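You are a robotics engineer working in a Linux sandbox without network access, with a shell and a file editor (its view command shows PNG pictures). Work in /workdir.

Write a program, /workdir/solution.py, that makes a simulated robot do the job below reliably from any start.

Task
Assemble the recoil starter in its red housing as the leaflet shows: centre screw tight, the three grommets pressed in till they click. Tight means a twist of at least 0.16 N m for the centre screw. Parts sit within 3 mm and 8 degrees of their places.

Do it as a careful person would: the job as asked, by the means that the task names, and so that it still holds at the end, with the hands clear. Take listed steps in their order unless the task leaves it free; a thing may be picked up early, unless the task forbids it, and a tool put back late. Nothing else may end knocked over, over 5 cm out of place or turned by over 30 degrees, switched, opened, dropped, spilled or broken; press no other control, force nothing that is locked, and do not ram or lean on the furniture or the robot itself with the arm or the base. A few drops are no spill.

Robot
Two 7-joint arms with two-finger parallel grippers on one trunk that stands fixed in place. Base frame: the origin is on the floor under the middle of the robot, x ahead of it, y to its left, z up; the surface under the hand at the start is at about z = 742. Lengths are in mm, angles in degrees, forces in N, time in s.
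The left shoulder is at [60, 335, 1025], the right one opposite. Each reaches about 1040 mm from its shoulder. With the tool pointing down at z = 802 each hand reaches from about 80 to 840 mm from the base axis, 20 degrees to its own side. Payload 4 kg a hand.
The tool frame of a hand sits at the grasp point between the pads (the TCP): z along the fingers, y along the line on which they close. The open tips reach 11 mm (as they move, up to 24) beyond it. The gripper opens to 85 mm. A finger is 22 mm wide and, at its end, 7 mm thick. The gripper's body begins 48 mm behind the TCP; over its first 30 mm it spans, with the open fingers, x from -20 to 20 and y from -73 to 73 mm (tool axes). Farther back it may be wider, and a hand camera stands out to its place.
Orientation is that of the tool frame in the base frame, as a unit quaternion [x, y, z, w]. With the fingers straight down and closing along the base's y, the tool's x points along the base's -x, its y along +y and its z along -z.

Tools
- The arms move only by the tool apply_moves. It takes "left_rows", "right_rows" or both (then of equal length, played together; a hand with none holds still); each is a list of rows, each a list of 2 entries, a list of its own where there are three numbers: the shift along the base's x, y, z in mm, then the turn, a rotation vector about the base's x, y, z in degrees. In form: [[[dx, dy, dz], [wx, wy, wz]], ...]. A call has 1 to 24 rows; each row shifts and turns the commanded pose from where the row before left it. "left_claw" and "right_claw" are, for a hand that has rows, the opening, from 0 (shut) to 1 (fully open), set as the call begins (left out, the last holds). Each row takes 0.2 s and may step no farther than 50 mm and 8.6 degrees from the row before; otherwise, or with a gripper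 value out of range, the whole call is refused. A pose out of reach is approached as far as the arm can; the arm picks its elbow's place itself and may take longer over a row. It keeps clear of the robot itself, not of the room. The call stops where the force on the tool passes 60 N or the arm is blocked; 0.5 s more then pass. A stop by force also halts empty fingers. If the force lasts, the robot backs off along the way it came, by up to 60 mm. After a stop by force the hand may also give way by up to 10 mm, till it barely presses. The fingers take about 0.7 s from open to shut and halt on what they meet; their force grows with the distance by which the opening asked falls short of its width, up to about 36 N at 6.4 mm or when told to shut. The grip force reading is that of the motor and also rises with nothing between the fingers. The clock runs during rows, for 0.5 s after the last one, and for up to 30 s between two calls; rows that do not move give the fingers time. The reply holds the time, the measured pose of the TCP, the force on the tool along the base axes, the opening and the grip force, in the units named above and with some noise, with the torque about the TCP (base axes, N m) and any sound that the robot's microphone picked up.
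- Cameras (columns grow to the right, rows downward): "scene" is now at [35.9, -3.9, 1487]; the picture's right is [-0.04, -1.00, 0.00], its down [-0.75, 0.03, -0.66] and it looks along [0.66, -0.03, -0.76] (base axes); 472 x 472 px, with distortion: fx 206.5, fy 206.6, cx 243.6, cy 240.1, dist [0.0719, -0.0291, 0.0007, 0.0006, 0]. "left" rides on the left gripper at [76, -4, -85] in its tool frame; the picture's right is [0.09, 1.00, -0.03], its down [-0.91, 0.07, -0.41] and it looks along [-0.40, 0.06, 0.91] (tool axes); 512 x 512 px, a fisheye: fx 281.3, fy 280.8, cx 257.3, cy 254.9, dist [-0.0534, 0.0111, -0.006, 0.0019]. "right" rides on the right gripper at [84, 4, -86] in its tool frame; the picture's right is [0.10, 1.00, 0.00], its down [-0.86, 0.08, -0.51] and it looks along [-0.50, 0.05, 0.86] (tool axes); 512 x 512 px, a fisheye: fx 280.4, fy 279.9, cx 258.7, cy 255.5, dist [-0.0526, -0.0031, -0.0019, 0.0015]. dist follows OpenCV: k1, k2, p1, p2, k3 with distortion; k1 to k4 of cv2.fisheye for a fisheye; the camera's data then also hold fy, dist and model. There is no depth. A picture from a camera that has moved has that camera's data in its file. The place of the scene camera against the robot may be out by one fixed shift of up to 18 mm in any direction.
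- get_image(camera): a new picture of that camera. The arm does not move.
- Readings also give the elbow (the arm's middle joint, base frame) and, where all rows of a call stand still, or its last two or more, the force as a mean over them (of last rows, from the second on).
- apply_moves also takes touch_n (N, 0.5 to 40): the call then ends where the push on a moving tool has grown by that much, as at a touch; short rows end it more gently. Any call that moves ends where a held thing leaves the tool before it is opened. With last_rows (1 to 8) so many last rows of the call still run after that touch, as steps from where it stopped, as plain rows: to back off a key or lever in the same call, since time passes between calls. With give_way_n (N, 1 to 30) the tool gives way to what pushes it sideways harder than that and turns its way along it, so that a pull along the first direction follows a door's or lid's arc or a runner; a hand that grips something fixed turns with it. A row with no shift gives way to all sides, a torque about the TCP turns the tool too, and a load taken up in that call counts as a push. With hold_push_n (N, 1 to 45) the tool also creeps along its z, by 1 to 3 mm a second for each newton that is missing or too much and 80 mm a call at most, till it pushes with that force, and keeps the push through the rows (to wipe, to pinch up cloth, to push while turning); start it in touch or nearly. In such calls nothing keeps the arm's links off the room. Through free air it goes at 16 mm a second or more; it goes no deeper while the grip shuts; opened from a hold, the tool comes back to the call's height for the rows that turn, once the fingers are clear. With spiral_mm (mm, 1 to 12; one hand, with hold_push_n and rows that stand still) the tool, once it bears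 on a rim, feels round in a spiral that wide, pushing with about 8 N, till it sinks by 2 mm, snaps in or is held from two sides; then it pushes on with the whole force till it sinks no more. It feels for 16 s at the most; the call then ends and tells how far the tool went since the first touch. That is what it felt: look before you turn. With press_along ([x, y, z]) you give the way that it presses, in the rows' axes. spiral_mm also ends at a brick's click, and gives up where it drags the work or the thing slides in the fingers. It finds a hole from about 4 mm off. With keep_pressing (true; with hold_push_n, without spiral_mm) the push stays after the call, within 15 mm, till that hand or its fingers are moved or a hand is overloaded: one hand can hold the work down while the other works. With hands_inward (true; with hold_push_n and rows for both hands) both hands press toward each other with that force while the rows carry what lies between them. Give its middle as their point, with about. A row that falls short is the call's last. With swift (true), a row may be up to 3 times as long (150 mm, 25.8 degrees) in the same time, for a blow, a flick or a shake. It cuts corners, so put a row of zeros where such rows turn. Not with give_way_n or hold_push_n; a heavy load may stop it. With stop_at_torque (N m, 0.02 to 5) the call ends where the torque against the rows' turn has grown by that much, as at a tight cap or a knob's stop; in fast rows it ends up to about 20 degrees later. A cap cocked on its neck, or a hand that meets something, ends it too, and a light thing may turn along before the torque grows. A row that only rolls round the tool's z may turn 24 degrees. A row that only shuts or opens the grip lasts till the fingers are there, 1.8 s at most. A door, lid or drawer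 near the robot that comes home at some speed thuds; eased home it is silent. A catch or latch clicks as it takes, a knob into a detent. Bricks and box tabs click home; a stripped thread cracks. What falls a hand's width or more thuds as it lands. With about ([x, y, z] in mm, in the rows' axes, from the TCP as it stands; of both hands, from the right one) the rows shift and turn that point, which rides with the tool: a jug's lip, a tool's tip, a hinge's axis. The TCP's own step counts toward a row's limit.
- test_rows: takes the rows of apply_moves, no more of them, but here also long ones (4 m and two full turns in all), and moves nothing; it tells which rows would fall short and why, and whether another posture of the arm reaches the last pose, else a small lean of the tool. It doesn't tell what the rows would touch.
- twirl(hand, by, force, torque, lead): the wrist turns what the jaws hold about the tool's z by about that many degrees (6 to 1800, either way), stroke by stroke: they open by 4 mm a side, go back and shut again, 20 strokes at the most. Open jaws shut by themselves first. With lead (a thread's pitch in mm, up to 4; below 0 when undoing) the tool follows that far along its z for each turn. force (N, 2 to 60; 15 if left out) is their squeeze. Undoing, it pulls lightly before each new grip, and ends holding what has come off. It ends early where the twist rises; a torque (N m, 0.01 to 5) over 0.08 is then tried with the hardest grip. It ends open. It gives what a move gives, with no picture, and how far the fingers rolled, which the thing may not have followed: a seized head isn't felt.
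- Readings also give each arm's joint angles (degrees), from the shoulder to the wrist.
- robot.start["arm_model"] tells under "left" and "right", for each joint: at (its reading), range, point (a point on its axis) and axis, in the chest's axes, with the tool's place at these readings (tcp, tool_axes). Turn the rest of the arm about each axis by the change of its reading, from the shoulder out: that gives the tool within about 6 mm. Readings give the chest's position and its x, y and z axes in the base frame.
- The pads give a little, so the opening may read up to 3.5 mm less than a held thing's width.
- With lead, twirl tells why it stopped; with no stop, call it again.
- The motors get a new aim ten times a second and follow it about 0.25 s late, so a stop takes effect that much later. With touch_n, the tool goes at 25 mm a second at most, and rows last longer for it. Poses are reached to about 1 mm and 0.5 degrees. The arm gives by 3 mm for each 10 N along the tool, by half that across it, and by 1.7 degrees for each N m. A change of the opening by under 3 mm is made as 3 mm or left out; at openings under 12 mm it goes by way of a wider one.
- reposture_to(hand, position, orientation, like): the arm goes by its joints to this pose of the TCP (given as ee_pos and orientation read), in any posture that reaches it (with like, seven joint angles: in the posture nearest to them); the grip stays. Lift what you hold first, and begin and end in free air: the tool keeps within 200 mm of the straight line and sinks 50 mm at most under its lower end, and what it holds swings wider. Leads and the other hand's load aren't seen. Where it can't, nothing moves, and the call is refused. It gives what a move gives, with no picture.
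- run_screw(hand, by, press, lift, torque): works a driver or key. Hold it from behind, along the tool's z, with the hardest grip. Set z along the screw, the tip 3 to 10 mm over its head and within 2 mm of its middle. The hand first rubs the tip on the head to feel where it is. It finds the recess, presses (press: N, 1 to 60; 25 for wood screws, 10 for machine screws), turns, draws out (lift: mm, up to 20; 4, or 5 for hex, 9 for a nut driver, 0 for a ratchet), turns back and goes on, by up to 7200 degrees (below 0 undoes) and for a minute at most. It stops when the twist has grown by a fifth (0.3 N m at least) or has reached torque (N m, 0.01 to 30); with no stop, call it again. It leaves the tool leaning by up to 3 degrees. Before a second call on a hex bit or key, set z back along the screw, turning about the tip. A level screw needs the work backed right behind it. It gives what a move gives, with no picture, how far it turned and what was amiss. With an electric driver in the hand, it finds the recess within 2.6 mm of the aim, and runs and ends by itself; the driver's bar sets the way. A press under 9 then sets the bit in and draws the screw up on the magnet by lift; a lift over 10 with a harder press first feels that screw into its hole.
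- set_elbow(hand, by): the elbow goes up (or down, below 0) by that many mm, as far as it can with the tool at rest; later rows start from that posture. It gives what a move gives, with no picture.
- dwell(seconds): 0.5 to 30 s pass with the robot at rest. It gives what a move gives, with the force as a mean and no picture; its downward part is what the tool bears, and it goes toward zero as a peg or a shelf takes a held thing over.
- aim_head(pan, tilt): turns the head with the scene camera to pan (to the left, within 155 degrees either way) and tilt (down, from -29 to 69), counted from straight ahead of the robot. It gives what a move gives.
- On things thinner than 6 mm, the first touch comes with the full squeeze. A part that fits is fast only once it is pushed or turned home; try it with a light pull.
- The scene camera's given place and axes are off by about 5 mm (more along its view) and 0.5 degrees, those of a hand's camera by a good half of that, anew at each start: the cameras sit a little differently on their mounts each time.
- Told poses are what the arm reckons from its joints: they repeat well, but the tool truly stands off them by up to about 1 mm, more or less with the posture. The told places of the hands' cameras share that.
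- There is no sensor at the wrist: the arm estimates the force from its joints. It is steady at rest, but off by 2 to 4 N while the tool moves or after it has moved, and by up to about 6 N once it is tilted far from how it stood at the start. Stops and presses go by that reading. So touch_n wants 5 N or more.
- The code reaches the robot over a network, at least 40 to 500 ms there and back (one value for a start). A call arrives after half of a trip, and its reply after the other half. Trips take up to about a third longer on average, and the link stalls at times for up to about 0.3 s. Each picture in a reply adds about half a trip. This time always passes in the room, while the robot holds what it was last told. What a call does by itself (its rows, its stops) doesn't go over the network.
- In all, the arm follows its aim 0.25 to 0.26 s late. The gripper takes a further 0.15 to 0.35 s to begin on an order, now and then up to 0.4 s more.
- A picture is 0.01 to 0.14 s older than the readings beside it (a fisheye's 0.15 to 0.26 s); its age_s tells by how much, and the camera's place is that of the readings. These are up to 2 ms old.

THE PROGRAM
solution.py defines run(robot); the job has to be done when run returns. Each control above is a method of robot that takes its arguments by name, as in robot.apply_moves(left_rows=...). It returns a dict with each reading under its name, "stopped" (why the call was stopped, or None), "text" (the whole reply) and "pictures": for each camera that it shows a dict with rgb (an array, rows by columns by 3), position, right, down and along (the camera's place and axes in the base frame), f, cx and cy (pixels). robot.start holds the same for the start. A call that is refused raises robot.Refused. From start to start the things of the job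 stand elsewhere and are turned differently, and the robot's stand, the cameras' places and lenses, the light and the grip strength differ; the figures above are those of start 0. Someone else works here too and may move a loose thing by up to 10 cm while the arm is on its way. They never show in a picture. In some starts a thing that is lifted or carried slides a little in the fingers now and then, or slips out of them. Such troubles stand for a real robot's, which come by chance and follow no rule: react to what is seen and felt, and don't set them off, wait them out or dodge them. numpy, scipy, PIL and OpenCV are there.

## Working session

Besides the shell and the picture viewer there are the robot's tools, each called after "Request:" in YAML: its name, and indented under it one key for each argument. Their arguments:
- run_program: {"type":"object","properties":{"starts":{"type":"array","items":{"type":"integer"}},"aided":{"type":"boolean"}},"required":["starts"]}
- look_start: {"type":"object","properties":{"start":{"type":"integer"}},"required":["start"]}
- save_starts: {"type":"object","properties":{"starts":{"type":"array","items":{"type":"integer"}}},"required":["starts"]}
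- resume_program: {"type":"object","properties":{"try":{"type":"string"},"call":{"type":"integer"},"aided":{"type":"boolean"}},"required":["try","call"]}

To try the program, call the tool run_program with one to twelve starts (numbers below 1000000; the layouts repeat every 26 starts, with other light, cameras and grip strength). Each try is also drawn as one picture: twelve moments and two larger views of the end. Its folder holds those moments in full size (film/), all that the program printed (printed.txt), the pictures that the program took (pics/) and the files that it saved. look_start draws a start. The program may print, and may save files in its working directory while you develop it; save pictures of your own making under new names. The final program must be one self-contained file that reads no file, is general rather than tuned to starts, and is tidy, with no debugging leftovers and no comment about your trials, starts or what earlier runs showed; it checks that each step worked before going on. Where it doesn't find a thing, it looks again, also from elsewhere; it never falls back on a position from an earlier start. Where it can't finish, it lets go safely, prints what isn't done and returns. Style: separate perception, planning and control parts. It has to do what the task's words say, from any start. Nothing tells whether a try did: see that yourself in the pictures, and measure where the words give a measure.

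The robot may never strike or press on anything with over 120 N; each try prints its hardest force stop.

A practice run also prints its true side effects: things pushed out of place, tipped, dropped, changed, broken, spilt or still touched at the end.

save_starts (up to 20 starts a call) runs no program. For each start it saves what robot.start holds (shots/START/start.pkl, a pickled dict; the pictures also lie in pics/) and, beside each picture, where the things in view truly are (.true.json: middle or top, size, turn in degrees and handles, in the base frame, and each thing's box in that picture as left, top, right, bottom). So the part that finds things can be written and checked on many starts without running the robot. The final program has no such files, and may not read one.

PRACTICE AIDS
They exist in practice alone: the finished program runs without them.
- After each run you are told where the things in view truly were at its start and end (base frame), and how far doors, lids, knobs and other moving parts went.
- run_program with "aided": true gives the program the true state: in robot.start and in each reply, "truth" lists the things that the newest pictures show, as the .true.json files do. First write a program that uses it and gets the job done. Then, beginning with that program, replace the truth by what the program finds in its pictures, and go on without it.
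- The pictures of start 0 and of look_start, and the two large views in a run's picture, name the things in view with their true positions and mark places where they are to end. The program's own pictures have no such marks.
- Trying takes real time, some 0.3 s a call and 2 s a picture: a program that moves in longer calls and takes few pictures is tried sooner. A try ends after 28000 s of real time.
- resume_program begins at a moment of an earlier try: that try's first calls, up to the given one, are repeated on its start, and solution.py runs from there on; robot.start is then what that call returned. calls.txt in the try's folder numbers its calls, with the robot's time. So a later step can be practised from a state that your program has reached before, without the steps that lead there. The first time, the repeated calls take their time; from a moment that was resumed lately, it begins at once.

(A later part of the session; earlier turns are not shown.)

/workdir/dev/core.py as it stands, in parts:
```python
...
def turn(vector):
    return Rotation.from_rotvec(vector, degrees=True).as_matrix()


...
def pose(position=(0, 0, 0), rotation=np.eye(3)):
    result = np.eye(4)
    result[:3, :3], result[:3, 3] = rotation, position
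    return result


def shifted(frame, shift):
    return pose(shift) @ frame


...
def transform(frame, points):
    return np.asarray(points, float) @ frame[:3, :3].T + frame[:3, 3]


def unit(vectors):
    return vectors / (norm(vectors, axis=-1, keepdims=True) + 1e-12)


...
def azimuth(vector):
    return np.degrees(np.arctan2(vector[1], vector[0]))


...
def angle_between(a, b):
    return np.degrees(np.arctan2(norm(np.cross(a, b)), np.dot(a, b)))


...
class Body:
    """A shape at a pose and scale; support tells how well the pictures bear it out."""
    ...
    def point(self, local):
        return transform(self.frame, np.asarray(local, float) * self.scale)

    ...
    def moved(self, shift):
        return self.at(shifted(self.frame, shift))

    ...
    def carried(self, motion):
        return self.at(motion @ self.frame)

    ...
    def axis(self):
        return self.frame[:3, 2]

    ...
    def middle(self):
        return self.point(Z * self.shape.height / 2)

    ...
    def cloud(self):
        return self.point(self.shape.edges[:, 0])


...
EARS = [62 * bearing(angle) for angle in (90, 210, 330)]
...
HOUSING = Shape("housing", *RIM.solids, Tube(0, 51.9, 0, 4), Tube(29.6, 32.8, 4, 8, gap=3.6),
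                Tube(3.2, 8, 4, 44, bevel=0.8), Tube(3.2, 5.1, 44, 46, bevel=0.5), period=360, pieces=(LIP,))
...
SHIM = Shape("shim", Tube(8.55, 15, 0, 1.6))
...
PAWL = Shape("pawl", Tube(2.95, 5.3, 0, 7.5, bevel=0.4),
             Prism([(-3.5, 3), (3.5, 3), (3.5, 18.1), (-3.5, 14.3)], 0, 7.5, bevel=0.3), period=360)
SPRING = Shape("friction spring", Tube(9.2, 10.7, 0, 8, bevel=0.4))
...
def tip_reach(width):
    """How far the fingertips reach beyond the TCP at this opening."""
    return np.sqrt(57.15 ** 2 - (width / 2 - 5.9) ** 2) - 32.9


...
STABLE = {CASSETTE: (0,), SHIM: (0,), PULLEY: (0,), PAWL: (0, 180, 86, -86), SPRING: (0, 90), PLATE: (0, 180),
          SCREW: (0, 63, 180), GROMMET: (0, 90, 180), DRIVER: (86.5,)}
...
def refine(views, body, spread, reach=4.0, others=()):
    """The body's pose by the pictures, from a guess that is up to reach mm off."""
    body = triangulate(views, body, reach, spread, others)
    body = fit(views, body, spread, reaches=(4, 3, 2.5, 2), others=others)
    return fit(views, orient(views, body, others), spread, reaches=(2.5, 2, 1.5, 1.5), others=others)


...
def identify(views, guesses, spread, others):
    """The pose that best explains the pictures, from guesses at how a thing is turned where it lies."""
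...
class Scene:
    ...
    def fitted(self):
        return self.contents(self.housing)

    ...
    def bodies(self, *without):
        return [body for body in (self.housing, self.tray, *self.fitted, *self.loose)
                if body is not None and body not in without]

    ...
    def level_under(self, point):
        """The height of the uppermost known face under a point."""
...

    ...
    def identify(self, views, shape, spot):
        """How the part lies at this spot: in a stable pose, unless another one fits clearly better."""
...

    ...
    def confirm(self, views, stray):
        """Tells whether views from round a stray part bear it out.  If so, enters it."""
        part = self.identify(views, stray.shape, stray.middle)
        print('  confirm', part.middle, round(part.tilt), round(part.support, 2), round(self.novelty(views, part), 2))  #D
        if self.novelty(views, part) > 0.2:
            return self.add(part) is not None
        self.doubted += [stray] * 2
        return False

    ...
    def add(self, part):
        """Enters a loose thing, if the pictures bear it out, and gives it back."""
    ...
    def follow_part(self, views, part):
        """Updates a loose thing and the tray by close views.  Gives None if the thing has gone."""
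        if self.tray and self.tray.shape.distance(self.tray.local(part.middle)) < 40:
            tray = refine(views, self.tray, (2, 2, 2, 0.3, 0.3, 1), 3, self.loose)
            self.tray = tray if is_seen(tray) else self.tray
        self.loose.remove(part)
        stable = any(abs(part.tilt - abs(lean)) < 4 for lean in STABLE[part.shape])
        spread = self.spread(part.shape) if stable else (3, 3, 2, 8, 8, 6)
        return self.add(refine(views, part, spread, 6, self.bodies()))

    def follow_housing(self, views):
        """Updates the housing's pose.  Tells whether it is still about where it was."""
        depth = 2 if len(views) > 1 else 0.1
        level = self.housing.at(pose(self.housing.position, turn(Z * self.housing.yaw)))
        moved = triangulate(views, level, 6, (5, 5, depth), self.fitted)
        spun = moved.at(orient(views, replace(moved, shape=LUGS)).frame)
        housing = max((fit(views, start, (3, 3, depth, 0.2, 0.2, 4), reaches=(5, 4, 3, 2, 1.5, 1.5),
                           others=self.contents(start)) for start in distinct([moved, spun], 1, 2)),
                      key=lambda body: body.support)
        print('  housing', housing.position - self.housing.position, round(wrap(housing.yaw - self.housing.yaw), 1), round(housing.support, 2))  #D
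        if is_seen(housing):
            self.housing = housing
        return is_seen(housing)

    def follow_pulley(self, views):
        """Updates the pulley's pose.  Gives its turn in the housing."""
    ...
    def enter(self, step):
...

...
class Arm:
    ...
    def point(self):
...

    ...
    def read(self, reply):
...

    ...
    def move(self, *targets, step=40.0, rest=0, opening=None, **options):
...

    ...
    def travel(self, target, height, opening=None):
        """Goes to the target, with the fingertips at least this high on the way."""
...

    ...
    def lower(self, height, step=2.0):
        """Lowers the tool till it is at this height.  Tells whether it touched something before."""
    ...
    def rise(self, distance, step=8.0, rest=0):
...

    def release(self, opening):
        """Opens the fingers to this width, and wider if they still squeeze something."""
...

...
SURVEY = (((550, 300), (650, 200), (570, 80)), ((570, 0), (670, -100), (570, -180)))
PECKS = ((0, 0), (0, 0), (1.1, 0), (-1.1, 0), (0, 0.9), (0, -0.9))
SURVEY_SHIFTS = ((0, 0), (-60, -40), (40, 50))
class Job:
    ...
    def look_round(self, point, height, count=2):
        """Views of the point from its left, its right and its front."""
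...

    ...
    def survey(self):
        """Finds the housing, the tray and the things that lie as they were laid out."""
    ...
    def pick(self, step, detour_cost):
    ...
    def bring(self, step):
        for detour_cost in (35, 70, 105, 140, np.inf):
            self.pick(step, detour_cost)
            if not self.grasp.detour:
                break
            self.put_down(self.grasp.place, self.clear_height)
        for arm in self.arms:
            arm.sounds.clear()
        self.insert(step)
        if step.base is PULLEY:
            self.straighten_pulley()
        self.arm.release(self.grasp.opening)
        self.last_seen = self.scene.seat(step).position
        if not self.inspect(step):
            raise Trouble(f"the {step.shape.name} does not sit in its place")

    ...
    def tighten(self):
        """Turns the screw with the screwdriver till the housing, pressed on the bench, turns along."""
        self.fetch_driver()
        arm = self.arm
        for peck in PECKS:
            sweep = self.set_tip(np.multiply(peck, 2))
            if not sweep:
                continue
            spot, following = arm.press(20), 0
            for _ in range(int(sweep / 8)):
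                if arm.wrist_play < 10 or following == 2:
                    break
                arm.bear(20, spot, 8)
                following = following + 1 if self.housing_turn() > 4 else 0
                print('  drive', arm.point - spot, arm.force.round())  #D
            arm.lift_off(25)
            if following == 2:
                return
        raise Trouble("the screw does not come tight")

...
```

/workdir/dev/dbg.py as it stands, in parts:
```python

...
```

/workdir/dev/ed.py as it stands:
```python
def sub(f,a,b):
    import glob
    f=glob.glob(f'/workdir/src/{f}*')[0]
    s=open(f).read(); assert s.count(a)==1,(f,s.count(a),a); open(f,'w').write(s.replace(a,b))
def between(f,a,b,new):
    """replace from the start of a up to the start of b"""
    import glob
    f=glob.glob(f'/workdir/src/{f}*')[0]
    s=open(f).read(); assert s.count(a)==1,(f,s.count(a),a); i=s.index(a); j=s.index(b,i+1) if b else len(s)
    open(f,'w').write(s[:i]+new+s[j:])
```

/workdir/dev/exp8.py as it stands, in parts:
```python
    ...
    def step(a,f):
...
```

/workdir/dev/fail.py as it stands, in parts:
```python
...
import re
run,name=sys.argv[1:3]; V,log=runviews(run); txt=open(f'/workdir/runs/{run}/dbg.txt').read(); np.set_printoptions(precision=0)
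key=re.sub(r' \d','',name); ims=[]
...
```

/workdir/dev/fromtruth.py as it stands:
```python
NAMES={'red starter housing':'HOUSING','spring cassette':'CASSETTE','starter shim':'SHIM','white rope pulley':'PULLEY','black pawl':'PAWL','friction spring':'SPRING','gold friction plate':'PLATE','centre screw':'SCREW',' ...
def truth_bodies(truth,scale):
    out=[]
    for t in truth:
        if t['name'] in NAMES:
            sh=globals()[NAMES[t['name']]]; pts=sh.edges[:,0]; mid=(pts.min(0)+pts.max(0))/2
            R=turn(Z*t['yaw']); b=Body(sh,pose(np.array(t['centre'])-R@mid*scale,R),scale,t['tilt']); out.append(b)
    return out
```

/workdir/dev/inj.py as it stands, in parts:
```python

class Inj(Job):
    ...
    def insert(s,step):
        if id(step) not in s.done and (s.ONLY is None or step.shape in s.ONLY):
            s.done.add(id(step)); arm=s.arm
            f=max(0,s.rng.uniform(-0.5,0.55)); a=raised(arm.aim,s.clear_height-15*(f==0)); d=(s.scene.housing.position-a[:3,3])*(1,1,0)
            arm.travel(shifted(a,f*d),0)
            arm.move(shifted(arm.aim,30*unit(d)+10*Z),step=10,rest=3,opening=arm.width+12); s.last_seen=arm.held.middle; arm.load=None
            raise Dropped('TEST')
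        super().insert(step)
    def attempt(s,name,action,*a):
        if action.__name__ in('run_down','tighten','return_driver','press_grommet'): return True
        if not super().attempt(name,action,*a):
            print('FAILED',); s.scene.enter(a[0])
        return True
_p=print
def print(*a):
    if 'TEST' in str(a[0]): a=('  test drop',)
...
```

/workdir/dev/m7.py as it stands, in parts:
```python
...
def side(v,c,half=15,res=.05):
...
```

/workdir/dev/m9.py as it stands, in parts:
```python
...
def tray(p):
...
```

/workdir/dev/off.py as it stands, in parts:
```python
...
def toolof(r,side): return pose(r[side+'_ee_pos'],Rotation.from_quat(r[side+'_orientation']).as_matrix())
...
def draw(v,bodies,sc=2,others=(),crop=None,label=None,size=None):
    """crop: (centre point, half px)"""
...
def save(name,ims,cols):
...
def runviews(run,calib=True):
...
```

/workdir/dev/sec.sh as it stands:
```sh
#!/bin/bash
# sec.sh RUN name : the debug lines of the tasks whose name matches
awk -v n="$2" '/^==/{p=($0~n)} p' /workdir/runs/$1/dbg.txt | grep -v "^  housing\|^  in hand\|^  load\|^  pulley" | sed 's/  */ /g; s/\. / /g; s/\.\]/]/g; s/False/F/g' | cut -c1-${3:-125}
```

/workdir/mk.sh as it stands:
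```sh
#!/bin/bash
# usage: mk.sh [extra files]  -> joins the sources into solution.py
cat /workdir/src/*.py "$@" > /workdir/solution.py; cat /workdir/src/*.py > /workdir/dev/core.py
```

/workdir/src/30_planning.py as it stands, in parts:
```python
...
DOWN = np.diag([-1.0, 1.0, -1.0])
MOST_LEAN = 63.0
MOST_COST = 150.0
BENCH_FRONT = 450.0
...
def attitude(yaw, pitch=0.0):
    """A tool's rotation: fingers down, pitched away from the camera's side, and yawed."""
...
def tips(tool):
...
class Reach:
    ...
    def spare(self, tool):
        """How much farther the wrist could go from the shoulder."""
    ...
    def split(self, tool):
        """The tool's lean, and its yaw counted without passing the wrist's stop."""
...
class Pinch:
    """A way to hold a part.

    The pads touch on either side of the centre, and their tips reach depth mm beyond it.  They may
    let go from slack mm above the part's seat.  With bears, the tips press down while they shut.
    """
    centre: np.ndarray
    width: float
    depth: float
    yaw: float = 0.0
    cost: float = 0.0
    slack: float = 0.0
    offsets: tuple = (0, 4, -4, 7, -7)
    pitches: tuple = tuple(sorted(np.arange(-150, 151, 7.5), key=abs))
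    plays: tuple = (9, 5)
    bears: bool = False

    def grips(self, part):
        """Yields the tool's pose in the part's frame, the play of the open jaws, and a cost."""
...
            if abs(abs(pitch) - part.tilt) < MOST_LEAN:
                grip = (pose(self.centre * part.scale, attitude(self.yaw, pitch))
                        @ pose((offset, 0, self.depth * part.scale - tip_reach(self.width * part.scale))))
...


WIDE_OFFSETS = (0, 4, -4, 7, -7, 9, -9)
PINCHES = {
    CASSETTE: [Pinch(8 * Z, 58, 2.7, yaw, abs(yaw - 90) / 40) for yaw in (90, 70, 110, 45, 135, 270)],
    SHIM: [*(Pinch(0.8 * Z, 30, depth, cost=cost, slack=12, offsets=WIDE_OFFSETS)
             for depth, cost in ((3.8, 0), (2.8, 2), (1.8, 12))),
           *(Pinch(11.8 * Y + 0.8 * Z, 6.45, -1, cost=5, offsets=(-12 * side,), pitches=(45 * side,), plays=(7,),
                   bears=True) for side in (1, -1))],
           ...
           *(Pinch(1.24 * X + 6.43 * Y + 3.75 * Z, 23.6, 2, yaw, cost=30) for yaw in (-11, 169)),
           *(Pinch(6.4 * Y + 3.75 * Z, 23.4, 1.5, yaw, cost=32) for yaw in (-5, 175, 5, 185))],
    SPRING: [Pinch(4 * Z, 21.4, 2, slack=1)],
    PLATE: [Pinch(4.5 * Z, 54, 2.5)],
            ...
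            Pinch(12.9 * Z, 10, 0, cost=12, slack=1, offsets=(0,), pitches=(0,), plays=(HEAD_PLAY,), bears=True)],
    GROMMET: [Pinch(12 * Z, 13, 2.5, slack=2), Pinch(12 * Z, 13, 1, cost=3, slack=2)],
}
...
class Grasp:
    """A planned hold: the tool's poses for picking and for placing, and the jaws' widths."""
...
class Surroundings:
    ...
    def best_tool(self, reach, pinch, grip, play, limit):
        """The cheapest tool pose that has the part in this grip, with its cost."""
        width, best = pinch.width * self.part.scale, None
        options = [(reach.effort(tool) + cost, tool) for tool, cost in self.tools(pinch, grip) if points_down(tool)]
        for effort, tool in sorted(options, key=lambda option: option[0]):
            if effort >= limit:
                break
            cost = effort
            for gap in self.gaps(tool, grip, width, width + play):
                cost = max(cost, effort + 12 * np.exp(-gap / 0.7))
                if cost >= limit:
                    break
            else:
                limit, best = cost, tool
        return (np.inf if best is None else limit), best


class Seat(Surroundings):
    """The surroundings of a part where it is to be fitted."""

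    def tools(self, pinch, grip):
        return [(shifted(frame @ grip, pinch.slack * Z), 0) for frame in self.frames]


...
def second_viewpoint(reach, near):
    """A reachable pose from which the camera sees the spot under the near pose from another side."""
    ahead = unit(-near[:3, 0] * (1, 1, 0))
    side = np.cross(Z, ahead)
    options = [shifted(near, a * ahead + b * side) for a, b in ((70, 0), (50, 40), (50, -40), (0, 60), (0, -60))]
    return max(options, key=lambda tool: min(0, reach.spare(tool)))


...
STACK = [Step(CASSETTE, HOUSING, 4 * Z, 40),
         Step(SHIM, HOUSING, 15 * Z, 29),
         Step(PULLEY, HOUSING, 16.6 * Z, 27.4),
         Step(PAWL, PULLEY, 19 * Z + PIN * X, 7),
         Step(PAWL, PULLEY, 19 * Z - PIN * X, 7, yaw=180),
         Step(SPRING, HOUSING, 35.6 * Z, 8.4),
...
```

```bash
cd /workdir && cat > /tmp/e.py <<'E'
from ed import *
sub('30',"effort + 12 * np.exp(-gap / 0.7))","effort + 12 * np.exp(-gap / 0.7) - 150 * min(gap, 0))")
between('30',"        for pitch, offset, play in product(self.pitches","\n\nWIDE_OFFSETS",'''        for pitch, offset, play in product(self.pitches, self.offsets, self.plays):
            rotation = turn(Y * self.roll) @ attitude(self.yaw, pitch)
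            if abs(angle_between(-Z, rotation[:, 2]) - part.tilt) < MOST_LEAN:
                grip = (pose(self.centre * part.scale, rotation)
                        @ pose((offset, 0, self.depth * part.scale - tip_reach(self.width * part.scale))))
                yield grip, play, self.cost + ((offset - self.offsets[0]) / 6) ** 2 + (self.plays[0] - play) / 2
''')
sub('30',"""    slack: float = 0.0
    offsets""","""    slack: float = 0.0
    roll: float = 0.0
    offsets""")
sub('30',"With bears, the tips press down while they shut.\n","With bears, the tips press down while they shut.\n    With a roll of 90 degrees they close along the axis of a part that lies on its side.\n")
sub('30',"for yaw in (-5, 175, 5, 185))],","""for yaw in (-5, 175, 5, 185)),
           *(Pinch(4 * Y + 3.75 * Z, 7.5, 1.5, 90, roll=roll) for roll in (90, -90))],""")
sub('30',"[Pinch(4 * Z, 21.4, 2, slack=1)]","[Pinch(4 * Z, 21.4, 2, slack=1), Pinch(4 * Z, 8, 0, 90, roll=90)]")
sub('30',"Pinch(12 * Z, 13, 1, cost=3, slack=2)]","Pinch(12 * Z, 13, 1, cost=3, slack=2),\n              Pinch(8 * Z, 16, 3, 90, roll=90)]")
between('25',"        stable = any(abs(part.tilt","    def follow_housing",'''        spread = self.spread(part.shape)
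        if self.lies_flat(part):
            spread = (3, 3, 2, 0.01, 0.01, 6)
        elif all(abs(part.tilt - abs(lean)) > 4 for lean in STABLE[part.shape]):
            spread = (3, 3, 2, 8, 8, 6)
        return self.add(self.grounded(refine(views, part, spread, 6, self.bodies())))

    def lies_flat(self, part):
        """Tells whether the part is a shim that lies flat on the bench or on the tray."""
        levels = np.array([self.floor, self.tray.point(10 * Z)[2]])
        return part.shape is SHIM and part.tilt < 4 and abs(part.middle[2] - levels).min() < 3

    def grounded(self, part):
        """The fallen part, with its height corrected by the face on which it lies."""
        gap = part.cloud[:, 2].min() - self.level_under(part.middle + 3 * Z)
        return part.moved(-gap * Z) if abs(gap) < 4 and (self.lies_flat(part) or gap < 0 and part.tilt > 50) else part

''')
sub('25',"return self.add(part) is not None\n        self.doubted","return self.add(self.grounded(part)) is not None\n        self.doubted")
E
./py /tmp/e.py; sed -i "s/            print('FAILED',); s.scene.enter(a\[0\])/            print('FAILED',); s.scene.enter(a[0]); s.hide(a[0])/" dev/inj.py
python - <<'E'
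s=open('/workdir/dev/inj.py').read()
s=s.replace("_p=print\n","""    def hide(s,step):
        seen=[t for _,_,r in s.robot.log for t in r.get('truth',[]) if step.shape.name in t['name'] and all(norm(t['centre']-b.middle)>9 for b in s.scene.bodies() if b.shape is step.shape)]
        if seen:
            b=Body(SPRING if step.shape is not SHIM else SHIM,pose(),1.0); b=b.moved(seen[-1]['centre']-b.middle)
            import copy; s.scene.loose.append(replace(b,shape=copy.copy(b.shape)))
_p=print
""")
s=s.replace("if id(step) not in s.done and","if id(step) not in s.done and s.grasp.cost<25 and")
open('/workdir/dev/inj.py','w').write(s)
E
./mk.sh dev/util.py dev/inj.py dev/dbg.py; grep -h "  insert" runs/028_start9/dbg.txt | tail -3;  ./py dev/rel.py 028_start9 grommet 797 800; dev/sec.sh 028_start11 "grommet 3" 100 | tail -13; grep -h "in hand\|  load" runs/028_start11/dbg.txt | tail -14 | head -8
```

```text
  insert [ 0.1 -0.1 -0. ] True [ 0.8 -0.5  1. ] 10 call 668
  insert [0.1 0.1 0.3] True [0.5 0.7 6.5] 2 call 799
  insert [ 0.1  0.1 -0. ] True [0.4 0.  6.6] -2 call 813
797 r 2243.5 z 808 [-1.1 -0.4 26.8] -135 3 11.5 34.8 
798 r 2245.4 z 802 [-0.7  0.  26.9] -135 3 11.5 34.8 
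799 r 2247.4 z 798 [-1.3  0.1 27.3] -135 3 11.5 34.7 stopped in row 6 (right hand): the force
 see rommet [ 516.5 -183.9 761.4] 88 -108 0.6
 grasp right 21.8 [ 41 -13 -108] [ -9 -44 -12] [ 6.7 -0 15.1] 9 F
 down F [-0.1 -0 -0.2]
 width -1.7
 insert [-0.3 0.1 0.4] True [-1.3 0.4 6.3] 0 call 842
 insert [ 0.3 -0.1 -0.2] True [0.6 0.2 8 ] 1 call 856
 insert [ 0.1 -0.1 -0.6] True [1.4 0 7.7] 1 call 868
 insert [ 0.3 -0.1 -0.8] True [-1 0.6 6.7] 1 call 876
 insert [0.1 0 0 ] True [0.6 1.5 8 ] 0 call 884
 insert [-0 -0 0.3] True [-0.1 -0.5 8.1] 0 call 892
grommet 3: the grommet does not go in.
FAILED
The starter is assembled.
  in hand 0.63 0.66 [-0.2 -0.   0.1] [-0.  -1.3  0. ]
  load [0.  0.  0.2] [-0.  -1.7  0.1] 0.63 11.5
  in hand 0.66 0.66 [-0.  0.  0.] [ 0.  -0.3 -0.2]
  load [0. 0. 0.] [-0.  -0.4  0.1] 0.66 12.4
  in hand 0.62 0.62 [ 0.   0.  -0.2] [ 0.  -1.  -0.1]
  load [-0.4 -0.1  0.1] [-0.  -1.7  0. ] 0.62 12.7
  in hand 0.67 0.68 [-0.3 -0.  -0.1] [-0.   8.5  0.9]
  load [ 0.1 -0.  -0. ] [ 0.   0.3 -0.5] 0.67 12.7
```

```bash
cd /workdir && cat > /tmp/t.py <<'E'
from off import *
ims=[]; np.set_printoptions(precision=1)
for run,calls,sc in (('028_start11',(842,856,868),1.013),('028_start9',(799,813),.942)):
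    V,log=runviews(run)
    for c in calls:
        r=log[c][2]; h=[b for b in truth_bodies(r['truth'],sc) if b.shape is HOUSING][0]; T=toolof(r,'right')
        t=min([t for t in r['truth'] if 'grommet' in t['name']],key=lambda t:norm(t['centre']-tips(T)))
        e=min((h.point(e) for e in EARS),key=lambda e:norm(e-t['centre']))
        print(run,c,t['centre']-e,t['tilt'],transform(inv(T),t['centre']),r['right_width'],r['right_contact_force'],'tool z',T[:3,2],'to centre',unit(h.position-e))
        i=max(k for k in V if k<c)
        if c==calls[0]: ims.append(draw(V[i],[],crop=(tips(V[i].tool),80),size=420,label=str(i)))
    i=[k for k in V if k<calls[0]][-3]; ims.append(draw(V[i],[],crop=(tips(V[i].tool),80),size=420,label=str(i)))
save('/tmp/a.png',ims,4)
E
./py /tmp/t.py
```

```text
028_start11 842 [ 0.8 -1.  35.3] 3 [ 8.7 -0.9 27.3] 12.7 [-3.0, 2.1, 0.0] tool z [ 0.7 -0.1 -0.7] to centre [0.5 0.8 0. ]
028_start11 856 [ 1.8  0.  36.3] 5 [ 9.8 -0.1 26.8] 12.7 [-1.6, 2.6, 1.2] tool z [ 0.6 -0.1 -0.8] to centre [0.5 0.8 0. ]
028_start11 868 [ 2.8 -1.  36.3] 5 [ 9.4 -0.8 27.3] 12.7 [-1.3, 2.6, 1.5] tool z [ 0.6 -0.1 -0.8] to centre [0.5 0.8 0. ]
028_start9 799 [ 2.2  1.6 33.7] 3 [-1.3  0.1 27.3] 11.5 [1.4, 1.9, 4.4] tool z [ 0.7  0.3 -0.6] to centre [0.5 0.9 0. ]
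028_start9 813 [ 1.3  0.2 33.7] 3 [-0.9 -0.3 27.4] 11.5 [1.5, 2.5, 2.9] tool z [ 0.7  0.3 -0.6] to centre [0.5 0.9 0. ]
```

View /tmp/a.png

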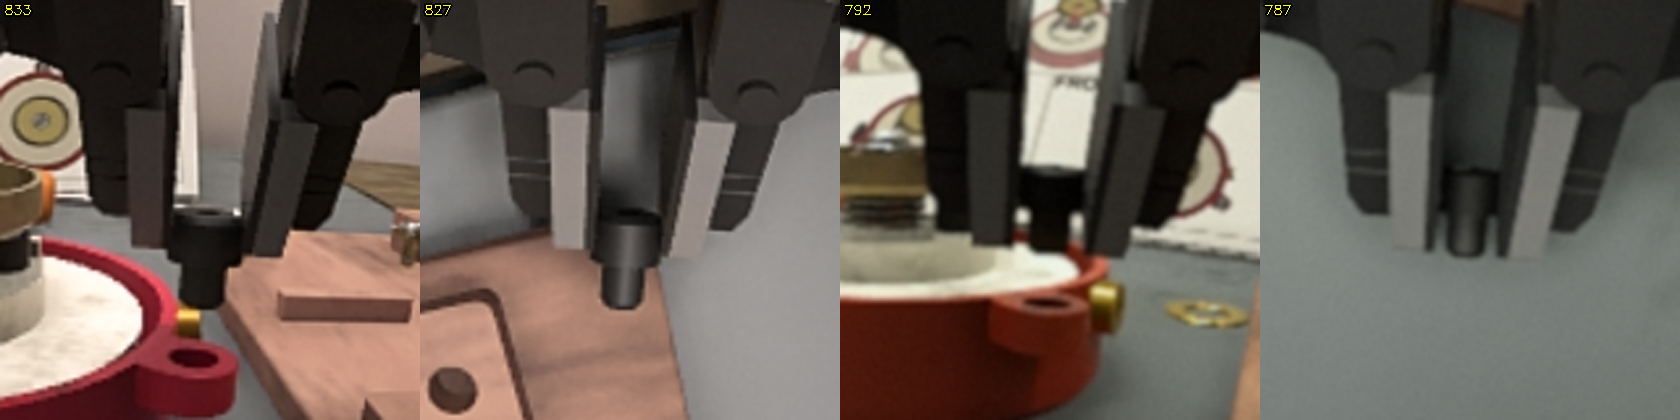

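```bash
cd /workdir && cat > /tmp/e.py <<'E'
from ed import *
sub('30','''    """The surroundings of a part where it is to be fitted."""

    def tools(self, pinch, grip):
        return [(shifted(frame @ grip, pinch.slack * Z), 0) for frame in self.frames]
''','''    """The surroundings of a part where it is to be fitted.  A hand that leans far sees them badly."""

    def tools(self, pinch, grip):
        cost = 2.5 * max(0, angle_between(-Z, grip[:3, 2]) - 25)
        return [(shifted(frame @ grip, pinch.slack * Z), cost) for frame in self.frames]
''')
sub('30',"""    return max(options, key=lambda tool: min(0, reach.spare(tool)))
""","""    sight = near[:3, :3] @ LINE_OF_SIGHT
    return max(options, key=lambda tool: (min(0, reach.spare(tool)), min(45, norm(np.cross((tool - near)[:3, 3], sight)))))
""")
sub('30',"MOST_LEAN = 63.0\n","LINE_OF_SIGHT = np.array([-0.6, 0.0, 0.8])\nMOST_LEAN = 63.0\n")
sub('50',"(0, 0.9), (0, -0.9))","(0, 0.9), (0, -0.9), (2.1, 0), (-2.1, 0))")
sub('50',"        for peck in PECKS:\n","        for peck in PECKS[:6]:\n")
sub('50',"(35, 70, 105, 140, np.inf)","(35, 45, 55, 70, 100, np.inf)")
E
./py /tmp/e.py; ./mk.sh dev/util.py dev/inj.py dev/dbg.py
```

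```text
(no output)
```

Request:
run_program:
  starts: [8,10,12,29]
  aided: true

```text
start 8: the program ran to its end; ended at 2768 s after 1083 calls; force stops 3, the hardest at 75 N; side effects: none; picture: runs/030_start8/film.png
truly, at the start (base frame, mm): red starter housing middle [562.0, 25.0, 753.0], turned -91.0 degrees; spring cassette middle [480.0, 181.0, 736.0], turned -66.0 degrees; starter shim middle [580.0, -123.0, 745.0], turned -87.0 degrees; white rope pulley middle [641.0, 181.0, 743.0], turned -92.0 degrees; black pawl middle [685.0, -107.0, 744.0], turned -2.0 degrees; black pawl middle [629.0, -127.0, 744.0], turned 9.0 degrees; friction spring middle [612.0, -187.0, 744.0], turned -91.0 degrees; gold friction plate middle [488.0, 260.0, 735.0], turned -100.0 degrees; centre screw middle [646.0, -179.0, 748.0], turned -91.0 degrees; rubber grommet middle [524.0, -106.0, 749.0], turned -91.0 degrees; rubber grommet middle [504.0, -135.0, 748.0], turned -103.0 degrees; rubber grommet middle [501.0, -182.0, 748.0], turned -97.0 degrees; orange ring nut middle [551.0, -355.0, 742.0], turned -84.0 degrees; iron impeller middle [463.0, -471.0, 744.0], turned -39.0 degrees; red neck ring middle [611.0, -445.0, 734.0]; grey hose tail middle [730.0, -451.0, 753.0], turned -41.0 degrees
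truly, at the end (base frame, mm): red starter housing middle [561.0, 26.0, 753.0], turned -90.0 degrees; white rope pulley middle [553.0, 26.0, 759.0], turned -89.0 degrees; black pawl middle [559.0, 7.0, 769.0], turned -89.0 degrees; black pawl middle [522.0, 219.0, 735.0], turned 88.0 degrees; gold friction plate middle [553.0, 26.0, 778.0], turned -121.0 degrees; centre screw middle [607.0, -72.0, 736.0], turned -98.0 degrees; rubber grommet middle [524.0, 78.0, 759.0], turned -33.0 degrees; rubber grommet middle [523.0, -25.0, 759.0], turned 125.0 degrees; rubber grommet middle [613.0, 25.0, 759.0], turned -152.0 degrees; iron impeller middle [463.0, -471.0, 744.0], turned -39.0 degrees; new filter middle [499.0, 514.0, 755.0], turned -124.0 degrees; orange ring nut middle [551.0, -355.0, 742.0], turned -84.0 degrees; red neck ring middle [611.0, -445.0, 734.0]; cream diffuser middle [486.0, -626.0, 756.0], turned -117.0 degrees; scrap tray middle [697.0, 428.0, 745.0], turned -111.0 degrees; grey hose tail middle [730.0, -451.0, 753.0], turned -41.0 degrees
the shim: the fingers missed the shim.
the pawl: the fingers missed the pawl.
the pawl: the fingers missed the pawl.
the pawl: the fingers missed the pawl.
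the pawl: the pawl is no longer where it was.
the pawl: the fingers missed the pawl.
the pawl: the fingers missed the pawl.
the pawl: the fingers missed the pawl.
FAILED
the centre screw: the fingers missed the centre screw.
the centre screw: the centre screw cannot be gripped as it lies.
the centre screw: the fingers missed the centre screw.
the centre screw: the centre screw is no longer where it was.
the centre screw: the right arm was stopped on its way.
the centre screw: the right arm was stopped on its way.
FAILED
grommet 3: the grommet slipped out of the fingers.
The starter is assembled.

start 10: the program ran to its end; ended at 6350 s after 2019 calls; force stops 0; side effects: rs grommet1 on the floor; picture: runs/030_start10/film.png
truly, at the start (base frame, mm): red starter housing middle [590.0, 68.0, 759.0], turned -99.0 degrees; spring cassette middle [515.0, 190.0, 742.0], turned -51.0 degrees; starter shim middle [589.0, -69.0, 751.0], turned -93.0 degrees; white rope pulley middle [655.0, 229.0, 749.0], turned -95.0 degrees; black pawl middle [661.0, -66.0, 750.0], turned -8.0 degrees; black pawl middle [627.0, -59.0, 750.0], turned -8.0 degrees; friction spring middle [593.0, -116.0, 750.0], turned -89.0 degrees; gold friction plate middle [590.0, 342.0, 741.0], turned -81.0 degrees; centre screw middle [673.0, -114.0, 754.0], turned -81.0 degrees; rubber grommet middle [549.0, -52.0, 754.0], turned -90.0 degrees; rubber grommet middle [515.0, -106.0, 754.0], turned -85.0 degrees; rubber grommet middle [536.0, -141.0, 755.0], turned -88.0 degrees; orange ring nut middle [577.0, -298.0, 747.0], turned -33.0 degrees; new filter middle [455.0, 500.0, 763.0], turned -111.0 degrees; red neck ring middle [671.0, -409.0, 739.0]; cross screwdriver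 middle [730.0, 78.0, 751.0], turned -89.0 degrees
truly, at the end (base frame, mm): red starter housing middle [589.0, 69.0, 758.0], turned -100.0 degrees; starter shim middle [590.0, -67.0, 760.0], turned -160.0 degrees; white rope pulley middle [581.0, 70.0, 763.0], turned -100.0 degrees; black pawl middle [584.0, 51.0, 773.0], turned -98.0 degrees; black pawl middle [629.0, -16.0, 741.0], turned -142.0 degrees; gold friction plate middle [578.0, 71.0, 783.0], turned -56.0 degrees; centre screw middle [582.0, 70.0, 782.0], turned 156.0 degrees; rubber grommet middle [561.0, 125.0, 765.0], turned 1.0 degrees; rubber grommet middle [640.0, 60.0, 765.0], turned -117.0 degrees; new filter middle [455.0, 500.0, 763.0], turned -111.0 degrees; iron impeller middle [500.0, -472.0, 750.0], turned -59.0 degrees; orange ring nut middle [579.0, -299.0, 747.0], turned -33.0 degrees; cream diffuser middle [527.0, -573.0, 762.0], turned -81.0 degrees; red neck ring middle [671.0, -409.0, 739.0]; blue pump casing middle [679.0, -531.0, 771.0], turned -68.0 degrees; scrap tray middle [711.0, 477.0, 752.0], turned -103.0 degrees
the shim: the fingers missed the shim.
the shim: the shim was not found.
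the shim: the shim was not found.
the shim: the shim was not found.
the shim: the shim was not found.
the shim: the shim was not found.
the shim: the shim was not found.
FAILED
the pawl: the pawl cannot be gripped as it lies.
the pawl: the pawl is no longer where it was.
the pawl: the pawl is no longer where it was.
the pawl: the pawl is no longer where it was.
the pawl: the pawl is no longer where it was.
the pawl: the pawl is no longer where it was.
the pawl: the fingers met something over the pawl.
FAILED
the friction spring: the friction spring is no longer where it was.
the centre screw: the fingers missed the centre screw.
the centre screw: the centre screw was not found.
grommet 1: the grommet is no longer where it was.
grommet 3: the grommet was not found.
grommet 3: the grommet was not found.
grommet 3: the grommet was not found.
grommet 3: the grommet was not found.
grommet 3: the grommet was not found.
grommet 3: the grommet was not found.
grommet 3: the grommet was not found.
FAILED
The starter is assembled.

start 12: the program ran to its end; ended at 3824 s after 1248 calls; force stops 0; side effects: none; picture: runs/030_start12/film.png
truly, at the start (base frame, mm): red starter housing middle [536.0, -6.0, 759.0], turned -90.0 degrees; spring cassette middle [517.0, 152.0, 743.0], turned -75.0 degrees; starter shim middle [576.0, -135.0, 753.0], turned -91.0 degrees; white rope pulley middle [635.0, 108.0, 750.0], turned -79.0 degrees; black pawl middle [570.0, -189.0, 751.0], turned -21.0 degrees; black pawl middle [664.0, -154.0, 751.0], turned -25.0 degrees; friction spring middle [606.0, -185.0, 751.0], turned -91.0 degrees; gold friction plate middle [531.0, 273.0, 742.0], turned -91.0 degrees; centre screw middle [639.0, -218.0, 755.0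], turned -79.0 degrees; rubber grommet middle [490.0, -124.0, 755.0], turned -109.0 degrees; rubber grommet middle [511.0, -154.0, 756.0], turned -94.0 degrees; rubber grommet middle [509.0, -190.0, 756.0], turned -94.0 degrees; orange ring nut middle [556.0, -373.0, 748.0], turned -82.0 degrees; red neck ring middle [564.0, -499.0, 741.0]; grey hose tail middle [690.0, -429.0, 760.0], turned -78.0 degrees; cross screwdriver middle [725.0, 81.0, 752.0], turned -97.0 degrees
truly, at the end (base frame, mm): red starter housing middle [538.0, -2.0, 759.0], turned -90.0 degrees; starter shim middle [548.0, -139.0, 748.0], turned -2.0 degrees; white rope pulley middle [530.0, -2.0, 764.0], turned -90.0 degrees; black pawl middle [457.0, 120.0, 741.0], turned -123.0 degrees; black pawl middle [537.0, -20.0, 773.0], turned -86.0 degrees; gold friction plate middle [531.0, -2.0, 784.0], turned -129.0 degrees; centre screw middle [531.0, -2.0, 783.0], turned 132.0 degrees; rubber grommet middle [501.0, -52.0, 766.0], turned -135.0 degrees; rubber grommet middle [531.0, 106.0, 744.0], turned -90.0 degrees; rubber grommet middle [589.0, -2.0, 766.0], turned 17.0 degrees; orange ring nut middle [556.0, -373.0, 748.0], turned -82.0 degrees; iron impeller middle [465.0, -542.0, 751.0], turned -64.0 degrees; new filter middle [584.0, 498.0, 763.0], turned -124.0 degrees; red neck ring middle [564.0, -499.0, 741.0]; cream diffuser middle [436.0, -640.0, 763.0], turned -108.0 degrees; grey hose tail middle [690.0, -429.0, 760.0], turned -78.0 degrees
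the shim: the shim is no longer where it was.
the shim: the shim slipped out of the fingers.
the shim: the fingers missed the shim.
the shim: the fingers missed the shim.
the shim: the fingers missed the shim.
the shim: the shim was not found.
FAILED
the pawl: the right arm does not get to its place.
the pawl: the right arm does not get to its place.
the pawl: the right arm does not get to its place.
the pawl: the pawl was not found.
the pawl: the pawl was not found.
the pawl: the pawl was not found.
the pawl: the pawl was not found.
FAILED
the centre screw: the fingers missed the centre screw.
grommet 3: the fingers met something over the grommet.
grommet 3: the fingers met something over the grommet.
The starter is assembled.

start 29: the program ran to its end; ended at 4055 s after 1413 calls; force stops 0; side effects: rs pawl1 on the floor; picture: runs/030_start29/film.png
truly, at the start (base frame, mm): red starter housing middle [676.0, 37.0, 770.0], turned -96.0 degrees; spring cassette middle [599.0, 157.0, 754.0], turned -105.0 degrees; starter shim middle [687.0, -84.0, 766.0], turned -94.0 degrees; white rope pulley middle [763.0, 136.0, 761.0], turned -92.0 degrees; black pawl middle [752.0, -87.0, 762.0], turned -11.0 degrees; black pawl middle [726.0, -91.0, 762.0], turned -1.0 degrees; friction spring middle [682.0, -130.0, 762.0], turned -99.0 degrees; gold friction plate middle [767.0, 328.0, 753.0], turned -85.0 degrees; centre screw middle [766.0, -123.0, 766.0], turned -84.0 degrees; rubber grommet middle [608.0, -58.0, 766.0], turned -103.0 degrees; rubber grommet middle [620.0, -100.0, 766.0], turned -96.0 degrees; rubber grommet middle [616.0, -135.0, 766.0], turned -96.0 degrees; orange ring nut middle [625.0, -310.0, 760.0], turned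 -73.0 degrees; iron impeller middle [523.0, -438.0, 762.0], turned -130.0 degrees
truly, at the end (base frame, mm): red starter housing middle [678.0, 40.0, 770.0], turned -94.0 degrees; white rope pulley middle [671.0, 40.0, 776.0], turned -94.0 degrees; black pawl middle [676.0, 22.0, 785.0], turned -91.0 degrees; gold friction plate middle [671.0, 40.0, 794.0], turned -151.0 degrees; centre screw middle [671.0, 41.0, 793.0], turned 164.0 degrees; rubber grommet middle [640.0, -8.0, 776.0], turned 11.0 degrees; rubber grommet middle [646.0, 92.0, 776.0], turned -101.0 degrees; rubber grommet middle [729.0, 37.0, 776.0], turned 19.0 degrees; iron impeller middle [523.0, -438.0, 762.0], turned -130.0 degrees; orange ring nut middle [625.0, -310.0, 760.0], turned -73.0 degrees; cream diffuser middle [536.0, -589.0, 775.0], turned -117.0 degrees; new filter middle [685.0, 572.0, 775.0], turned -53.0 degrees; red neck ring middle [731.0, -434.0, 752.0]; blue pump casing middle [742.0, -559.0, 783.0], turned -74.0 degrees; grey hose tail middle [800.0, -371.0, 772.0], turned -115.0 degrees
the spring cassette: the spring cassette slipped out of the fingers.
the pawl: the fingers met something over the pawl.
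the pawl: the fingers met something over the pawl.
the pawl: the fingers met something over the pawl.
the pawl: the pawl slipped out of the fingers.
the pawl: the pawl was not found.
the pawl: the pawl was not found.
the pawl: the pawl cannot be gripped as it lies.
the pawl: the pawl was not found.
FAILED
the friction spring: the friction spring cannot be gripped as it lies.
the centre screw: the fingers missed the centre screw.
the centre screw: the fingers missed the centre screw.
the centre screw: the fingers missed the centre screw.
The starter is assembled.
```

```bash
cd /workdir; cat > dev/gr.py <<'E'
# gr.py RUN name : every grasp on a part, one line each
import sys,re
for run in sys.argv[1].split(','):
  txt=open(f'/workdir/runs/{run}/dbg.txt').read(); print(run)
  for sec in txt.split('== ')[1:]:
    L=sec.strip().split('\n')
    if sys.argv[2] not in L[0]: continue
    out=[]; see=''
    for l in L[1:]:
        l=re.sub(r'\s+',' ',l).replace('. ',' ').replace('.]',']').replace('[ ','[').replace('False','F').replace('True','T').strip()
        if l.startswith('see'): m=re.findall(r'-?[\d.]+',l); see=f'@{float(m[0]):.0f},{float(m[1]):.0f} t{m[3]} y{m[4]} {m[5]}'
        elif l.startswith('grasp'): out.append('\n   '+see+' '+l[6]+l[l.index(' ',6):])
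        elif l.startswith('down T'): out.append('hit'+l.split()[-1] if l.split()[-1]!=']' else 'hit'+l.split()[-2])
        elif l.startswith('width'): out.append('w'+l[6:])
        elif l.startswith('test'): out=[]
        elif l.startswith(('the','grommet')): out.append((see if 'longer' in l or 'cannot' in l else '')+' <'+l[-22:]+'>')
        elif l.startswith('sits'): out.append('sits')
    if out and 'not found' not in out[0]: print(L[0].split()[-1],' '.join(out).strip())
E
python dev/gr.py 030_start8,030_start10,030_start12,030_start29 pawl
```

```text
030_start8
279 @685,-113 t0 y-3 0.81 r 8.8 [-0 -0 -273] [0 0 -0] [0 18.8 1.5] 5 F w-0.2 sits
327 @594,-33 t86 y144 0.59 r 103.4 [-2 -12 -35] [45 21 -65] [-0.4 6.4 -3.7] 9 T w-22.5  <ngers missed the pawl.>
343 @595,-38 t86 y144 0.56 r 101.4 [-11 -24 -36] [20 29 -35] [-2.3 6.6 -3.3] 9 T w-22.5  <ngers missed the pawl.>
371 @606,-48 t86 y152 0.63 r 101.2 [-15 -22 -24] [29 20 -55] [-2.3 6.2 -3.3] 9 T w-3.3 
   @517,155 t86 y90 0.59 l 111.0 [26 2 84] [-15 32 25] [2.3 6.2 -3.3] 9 T w-22.5  <ngers missed the pawl.>
431 @526,220 t86 y170 0.33 <o longer where it was.>
449 @523,208 t86 y-4 0.61 l 101.1 [1 -27 -9] [-15 32 25] [2.3 6.2 -3.3] 9 T w-12.2  <ngers missed the pawl.>
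473 @522,199 t86 y-1 0.61 l 101.0 [2 -27 -6] [-15 32 25] [2.3 6.2 -3.3] 9 T w-13.4  <ngers missed the pawl.>
498 @524,214 t86 y169 0.68 l 100.9 [9 25 -9] [3 -35 5] [2.3 6.6 -3.3] 9 T w-13.4  <ngers missed the pawl.>
030_start10
604 @660,-72 t0 y-8 0.82 l 5.3 [-0 -0 82] [-0 -0 -10] [-0 18.9 1.6] 5 F w-0.3 sits
686 <be gripped as it lies.>
688 @577,-196 t86 y93 0.18 <o longer where it was.>
761 @685,-187 t86 y92 0.45 <o longer where it was.>
779 @748,-190 t86 y-87 0.27 <o longer where it was.>
803 @651,-189 t86 y92 0.45 <o longer where it was.>
821 @529,-199 t86 y-92 0.18 <o longer where it was.>
839 @553,-264 t86 y2 0.54 r 89.5 [2 41 4] [4 -45 5] [6.2 6.9 7.9] 9 T hit18  <mething over the pawl.>
030_start12
381 @662,-159 t0 y-25 0.8 r 17.1 [-0 -0 -115] [-0 0 -180] [0 19 1.6] 5 F w-0.1 sits
437 @567,-180 t180 y-42 0.54 r 139.8 [34 -30 -132] [-0 -30 -0] [-0 2.1 -1.1] 9 T w-0.1 
   @462,130 t86 y8 0.57 l 109.2 [7 -26 5] [-15 32 25] [2.4 6.2 -3.4] 9 T w-3.1 
   @462,115 t180 y-124 0.55 r 101.7 [-34 -50 -214] [-0 -38 -0] [-0 3.6 -2.9] 9 T  < not get to its place.>
512 @462,116 t180 y-124 0.7 r 75.4 [-33 -50 -214] [-0 -38 -0] [-0 3.6 -2.9] 9 T  < not get to its place.>
537 @462,116 t180 y-124 0.63 r 81.4 [-33 -50 -214] [-0 -38 -0] [-0 3.6 -2.9] 9 T  < not get to its place.>
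030_start29
252 @673,-24 t180 y-82 0.68 r 130.6 [29 7 -77] [-4 -45 -5] [-7.2 7 1.3] 9 T hit14.7]  <mething over the pawl.>
283 @750,-93 t0 y-11 0.77 r 15.8 [7 -2 -281] [-1 -7 -6] [0 19.4 2.8] 5 F w-0.1 sits
331 @673,-24 t180 y-82 0.55 r 123.9 [37 9 -77] [-3 -37 -5] [-6.9 7 0.4] 5 T hit13  <mething over the pawl.>
343 @673,-24 t180 y-81 0.6 r 124.1 [36 9 -76] [-3 -37 -5] [-6.9 7 0.4] 5 T hit12.9]  <mething over the pawl.>
369 @673,-24 t180 y-80 0.63 r 110.5 [45 4 -85] [3 -30 5] [-6.4 5.8 -0.5] 9 T w-0.6 
   @516,-50 t86 y-165 0.74 r 111.6 [-0 19 16] [4 -42 5] [1.5 6.5 -3.8] 9 T w0.2 
   @506,-51 t86 y-180 0.53 r 121.6 [5 18 0] [4 -42 5] [1.5 6.5 -3.8] 9 T w-3.0 
   @526,-52 t86 y45 0.59 r 137.2 [10 -17 -134] [4 -42 5] [1.5 6.5 -3.8] 9 T w0.2  <ed out of the fingers.>
669 @700,-46 t86 y85 0.57 <be gripped as it lies.>
```

```bash
cd /workdir && python dev/gr.py 030_start8,030_start10,030_start12,030_start29 "centre screw" | cut -c1-130; cat > dev/exp11.py <<'E'

def run(robot):
    job=Job(robot); job.survey(); sc=job.scene; sc.enter(STACK[2]); job.pick(STACK[3],np.inf); arm=job.arm; sc.seated=[]
    out=-sc.tray.frame[:3,1]; brink=sc.tray.point((0,-109,10)); part=arm.held; line=[]
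    for trial,step in enumerate((2,2,2,2,2,2,5,5,5,5,10,10,10,10)):
        load=arm.load
        R=max((attitude(azimuth(out)+s) for s in (90,-90)),key=lambda R:-(R@load.axis)@out)
        if part.tilt<30 or part.tilt>150: R=attitude(azimuth(out)+90*(-1)**(trial//2))
        held=load.carried(pose(rotation=R)); tool=pose((brink-4*out-held.middle)*(1,1,0)+Z*(brink[2]+.3-held.cloud[:,2].min()),R)
        arm.travel(shifted(tool,10*Z),sc.floor+50); arm.lower(tool[2,3]); arm.release(arm.width+14)
        arm.move(shifted(arm.aim,17*out),step=step,rest=2); arm.rise(40)
        spot=brink+10*out-6*Z; views=job.look_round(spot,95,3)
        t=min([t for t in robot.log[-1][2]['truth'] if 'pawl' in t['name']],key=lambda t:norm(t['centre']-spot))
        part=sc.grounded(sc.identify(views,PAWL,np.array(t['centre'],float))); sc.loose.append(part)
        _b.print(step,'true',t['tilt'],round((t['centre']-brink)@out),'seen',round(part.tilt),round(part.axis@out,1),round(part.frame[2,0]),round(part.support,2))
        P=PINCHES[PAWL]; pinches=P[-2:] if 30<part.tilt<150 else [Pinch(10*Y+3.75*Z,7,2,90,offsets=(s*7,),pitches=(p,)) for p,s in ((0,-1),(180,1))]
        opts=[(part.frame@g,p) for p in pinches for g,_,_ in replace(p,offsets=p.offsets[:1],pitches=p.pitches[:1]).grips(part)]
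        tool,p=min(opts,key=lambda o:o[0][2,2]); tool=min((tool,tool@pose(rotation=turn(180*Z))),key=arm.reach.effort)
        job.grip(part,Grasp(0,tool,tool,p.width*part.scale,p.width*part.scale+6))
E
./mk.sh dev/util.py dev/exp11.py dev/dbg.py
```

```text
030_start8
640 @596,-75 t1 y0 0.66 r 5.7 [15 1 -90] [0 15 -0] [0 4.7 10.3] 9 F w-13.5  <ssed the centre screw.>
664 @614,-73 t63 y173 0.34 <be gripped as it lies.>
684 @776,-128 t66 y-4 0.28 r 107.7 [-3 -9 5] [0 -0 0] [3.9 -0 10.6] 9 T w-16.4  <ssed the centre screw.>
750 @808,-92 t132 y20 0.19 <o longer where it was.>
780 <as stopped on its way.>
821 <as stopped on its way.>
030_start10
1024 @668,-102 t62 y-179 0.43 r 29.0 [1 -47 -179] [-3 -15 -10] [-3.4 -0 8.1] 5 F w-16.2  <ssed the centre screw.>
1054 @699,-116 t179 y180 0.58 r 74.1 [12 -34 20] [32 19 -60] [-8.5 3.1 7.8] 9 T w-0.2  <e screw was not found.>
1198 @477,28 t62 y125 0.26 r 28.3 [-38 -28 -234] [-3 -15 -10] [-3.4 0 8.1] 5 F w-0.5 sits
030_start12
896 @575,-196 t63 y-19 0.52 r 50.8 [16 45 -19] [-0 -15 -0] [-3.4 0 8.1] 5 F w-16.1  <ssed the centre screw.>
921 @560,-200 t62 y-172 0.59 l 27.5 [6 -46 8] [-0 15 -0] [-3.4 -0 8.1] 5 F w-0.5 sits sits
030_start29
973 @765,-72 t178 y180 0.86 r 72.9 [57 -10 -100] [0 -38 -0] [-1.2 6.9 4.5] 9 T w-15.8  <ssed the centre screw.>
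1002 @766,-63 t178 y180 0.87 r 72.6 [21 -38 30] [15 26 -30] [-7.5 4.3 6.5] 9 T w-11.4  <ssed the centre screw.>
1031 @764,-62 t179 y-180 0.84 r 73.4 [22 -39 31] [15 26 -30] [-7.5 4.3 6.5] 9 T w-11.4  <ssed the centre screw.>
1060 @767,-35 t65 y-97 0.43 r 32.9 [50 -6 -97] [-1 -15 -5] [-3.5 -0 8.1] 5 F w-0.6 sits
```

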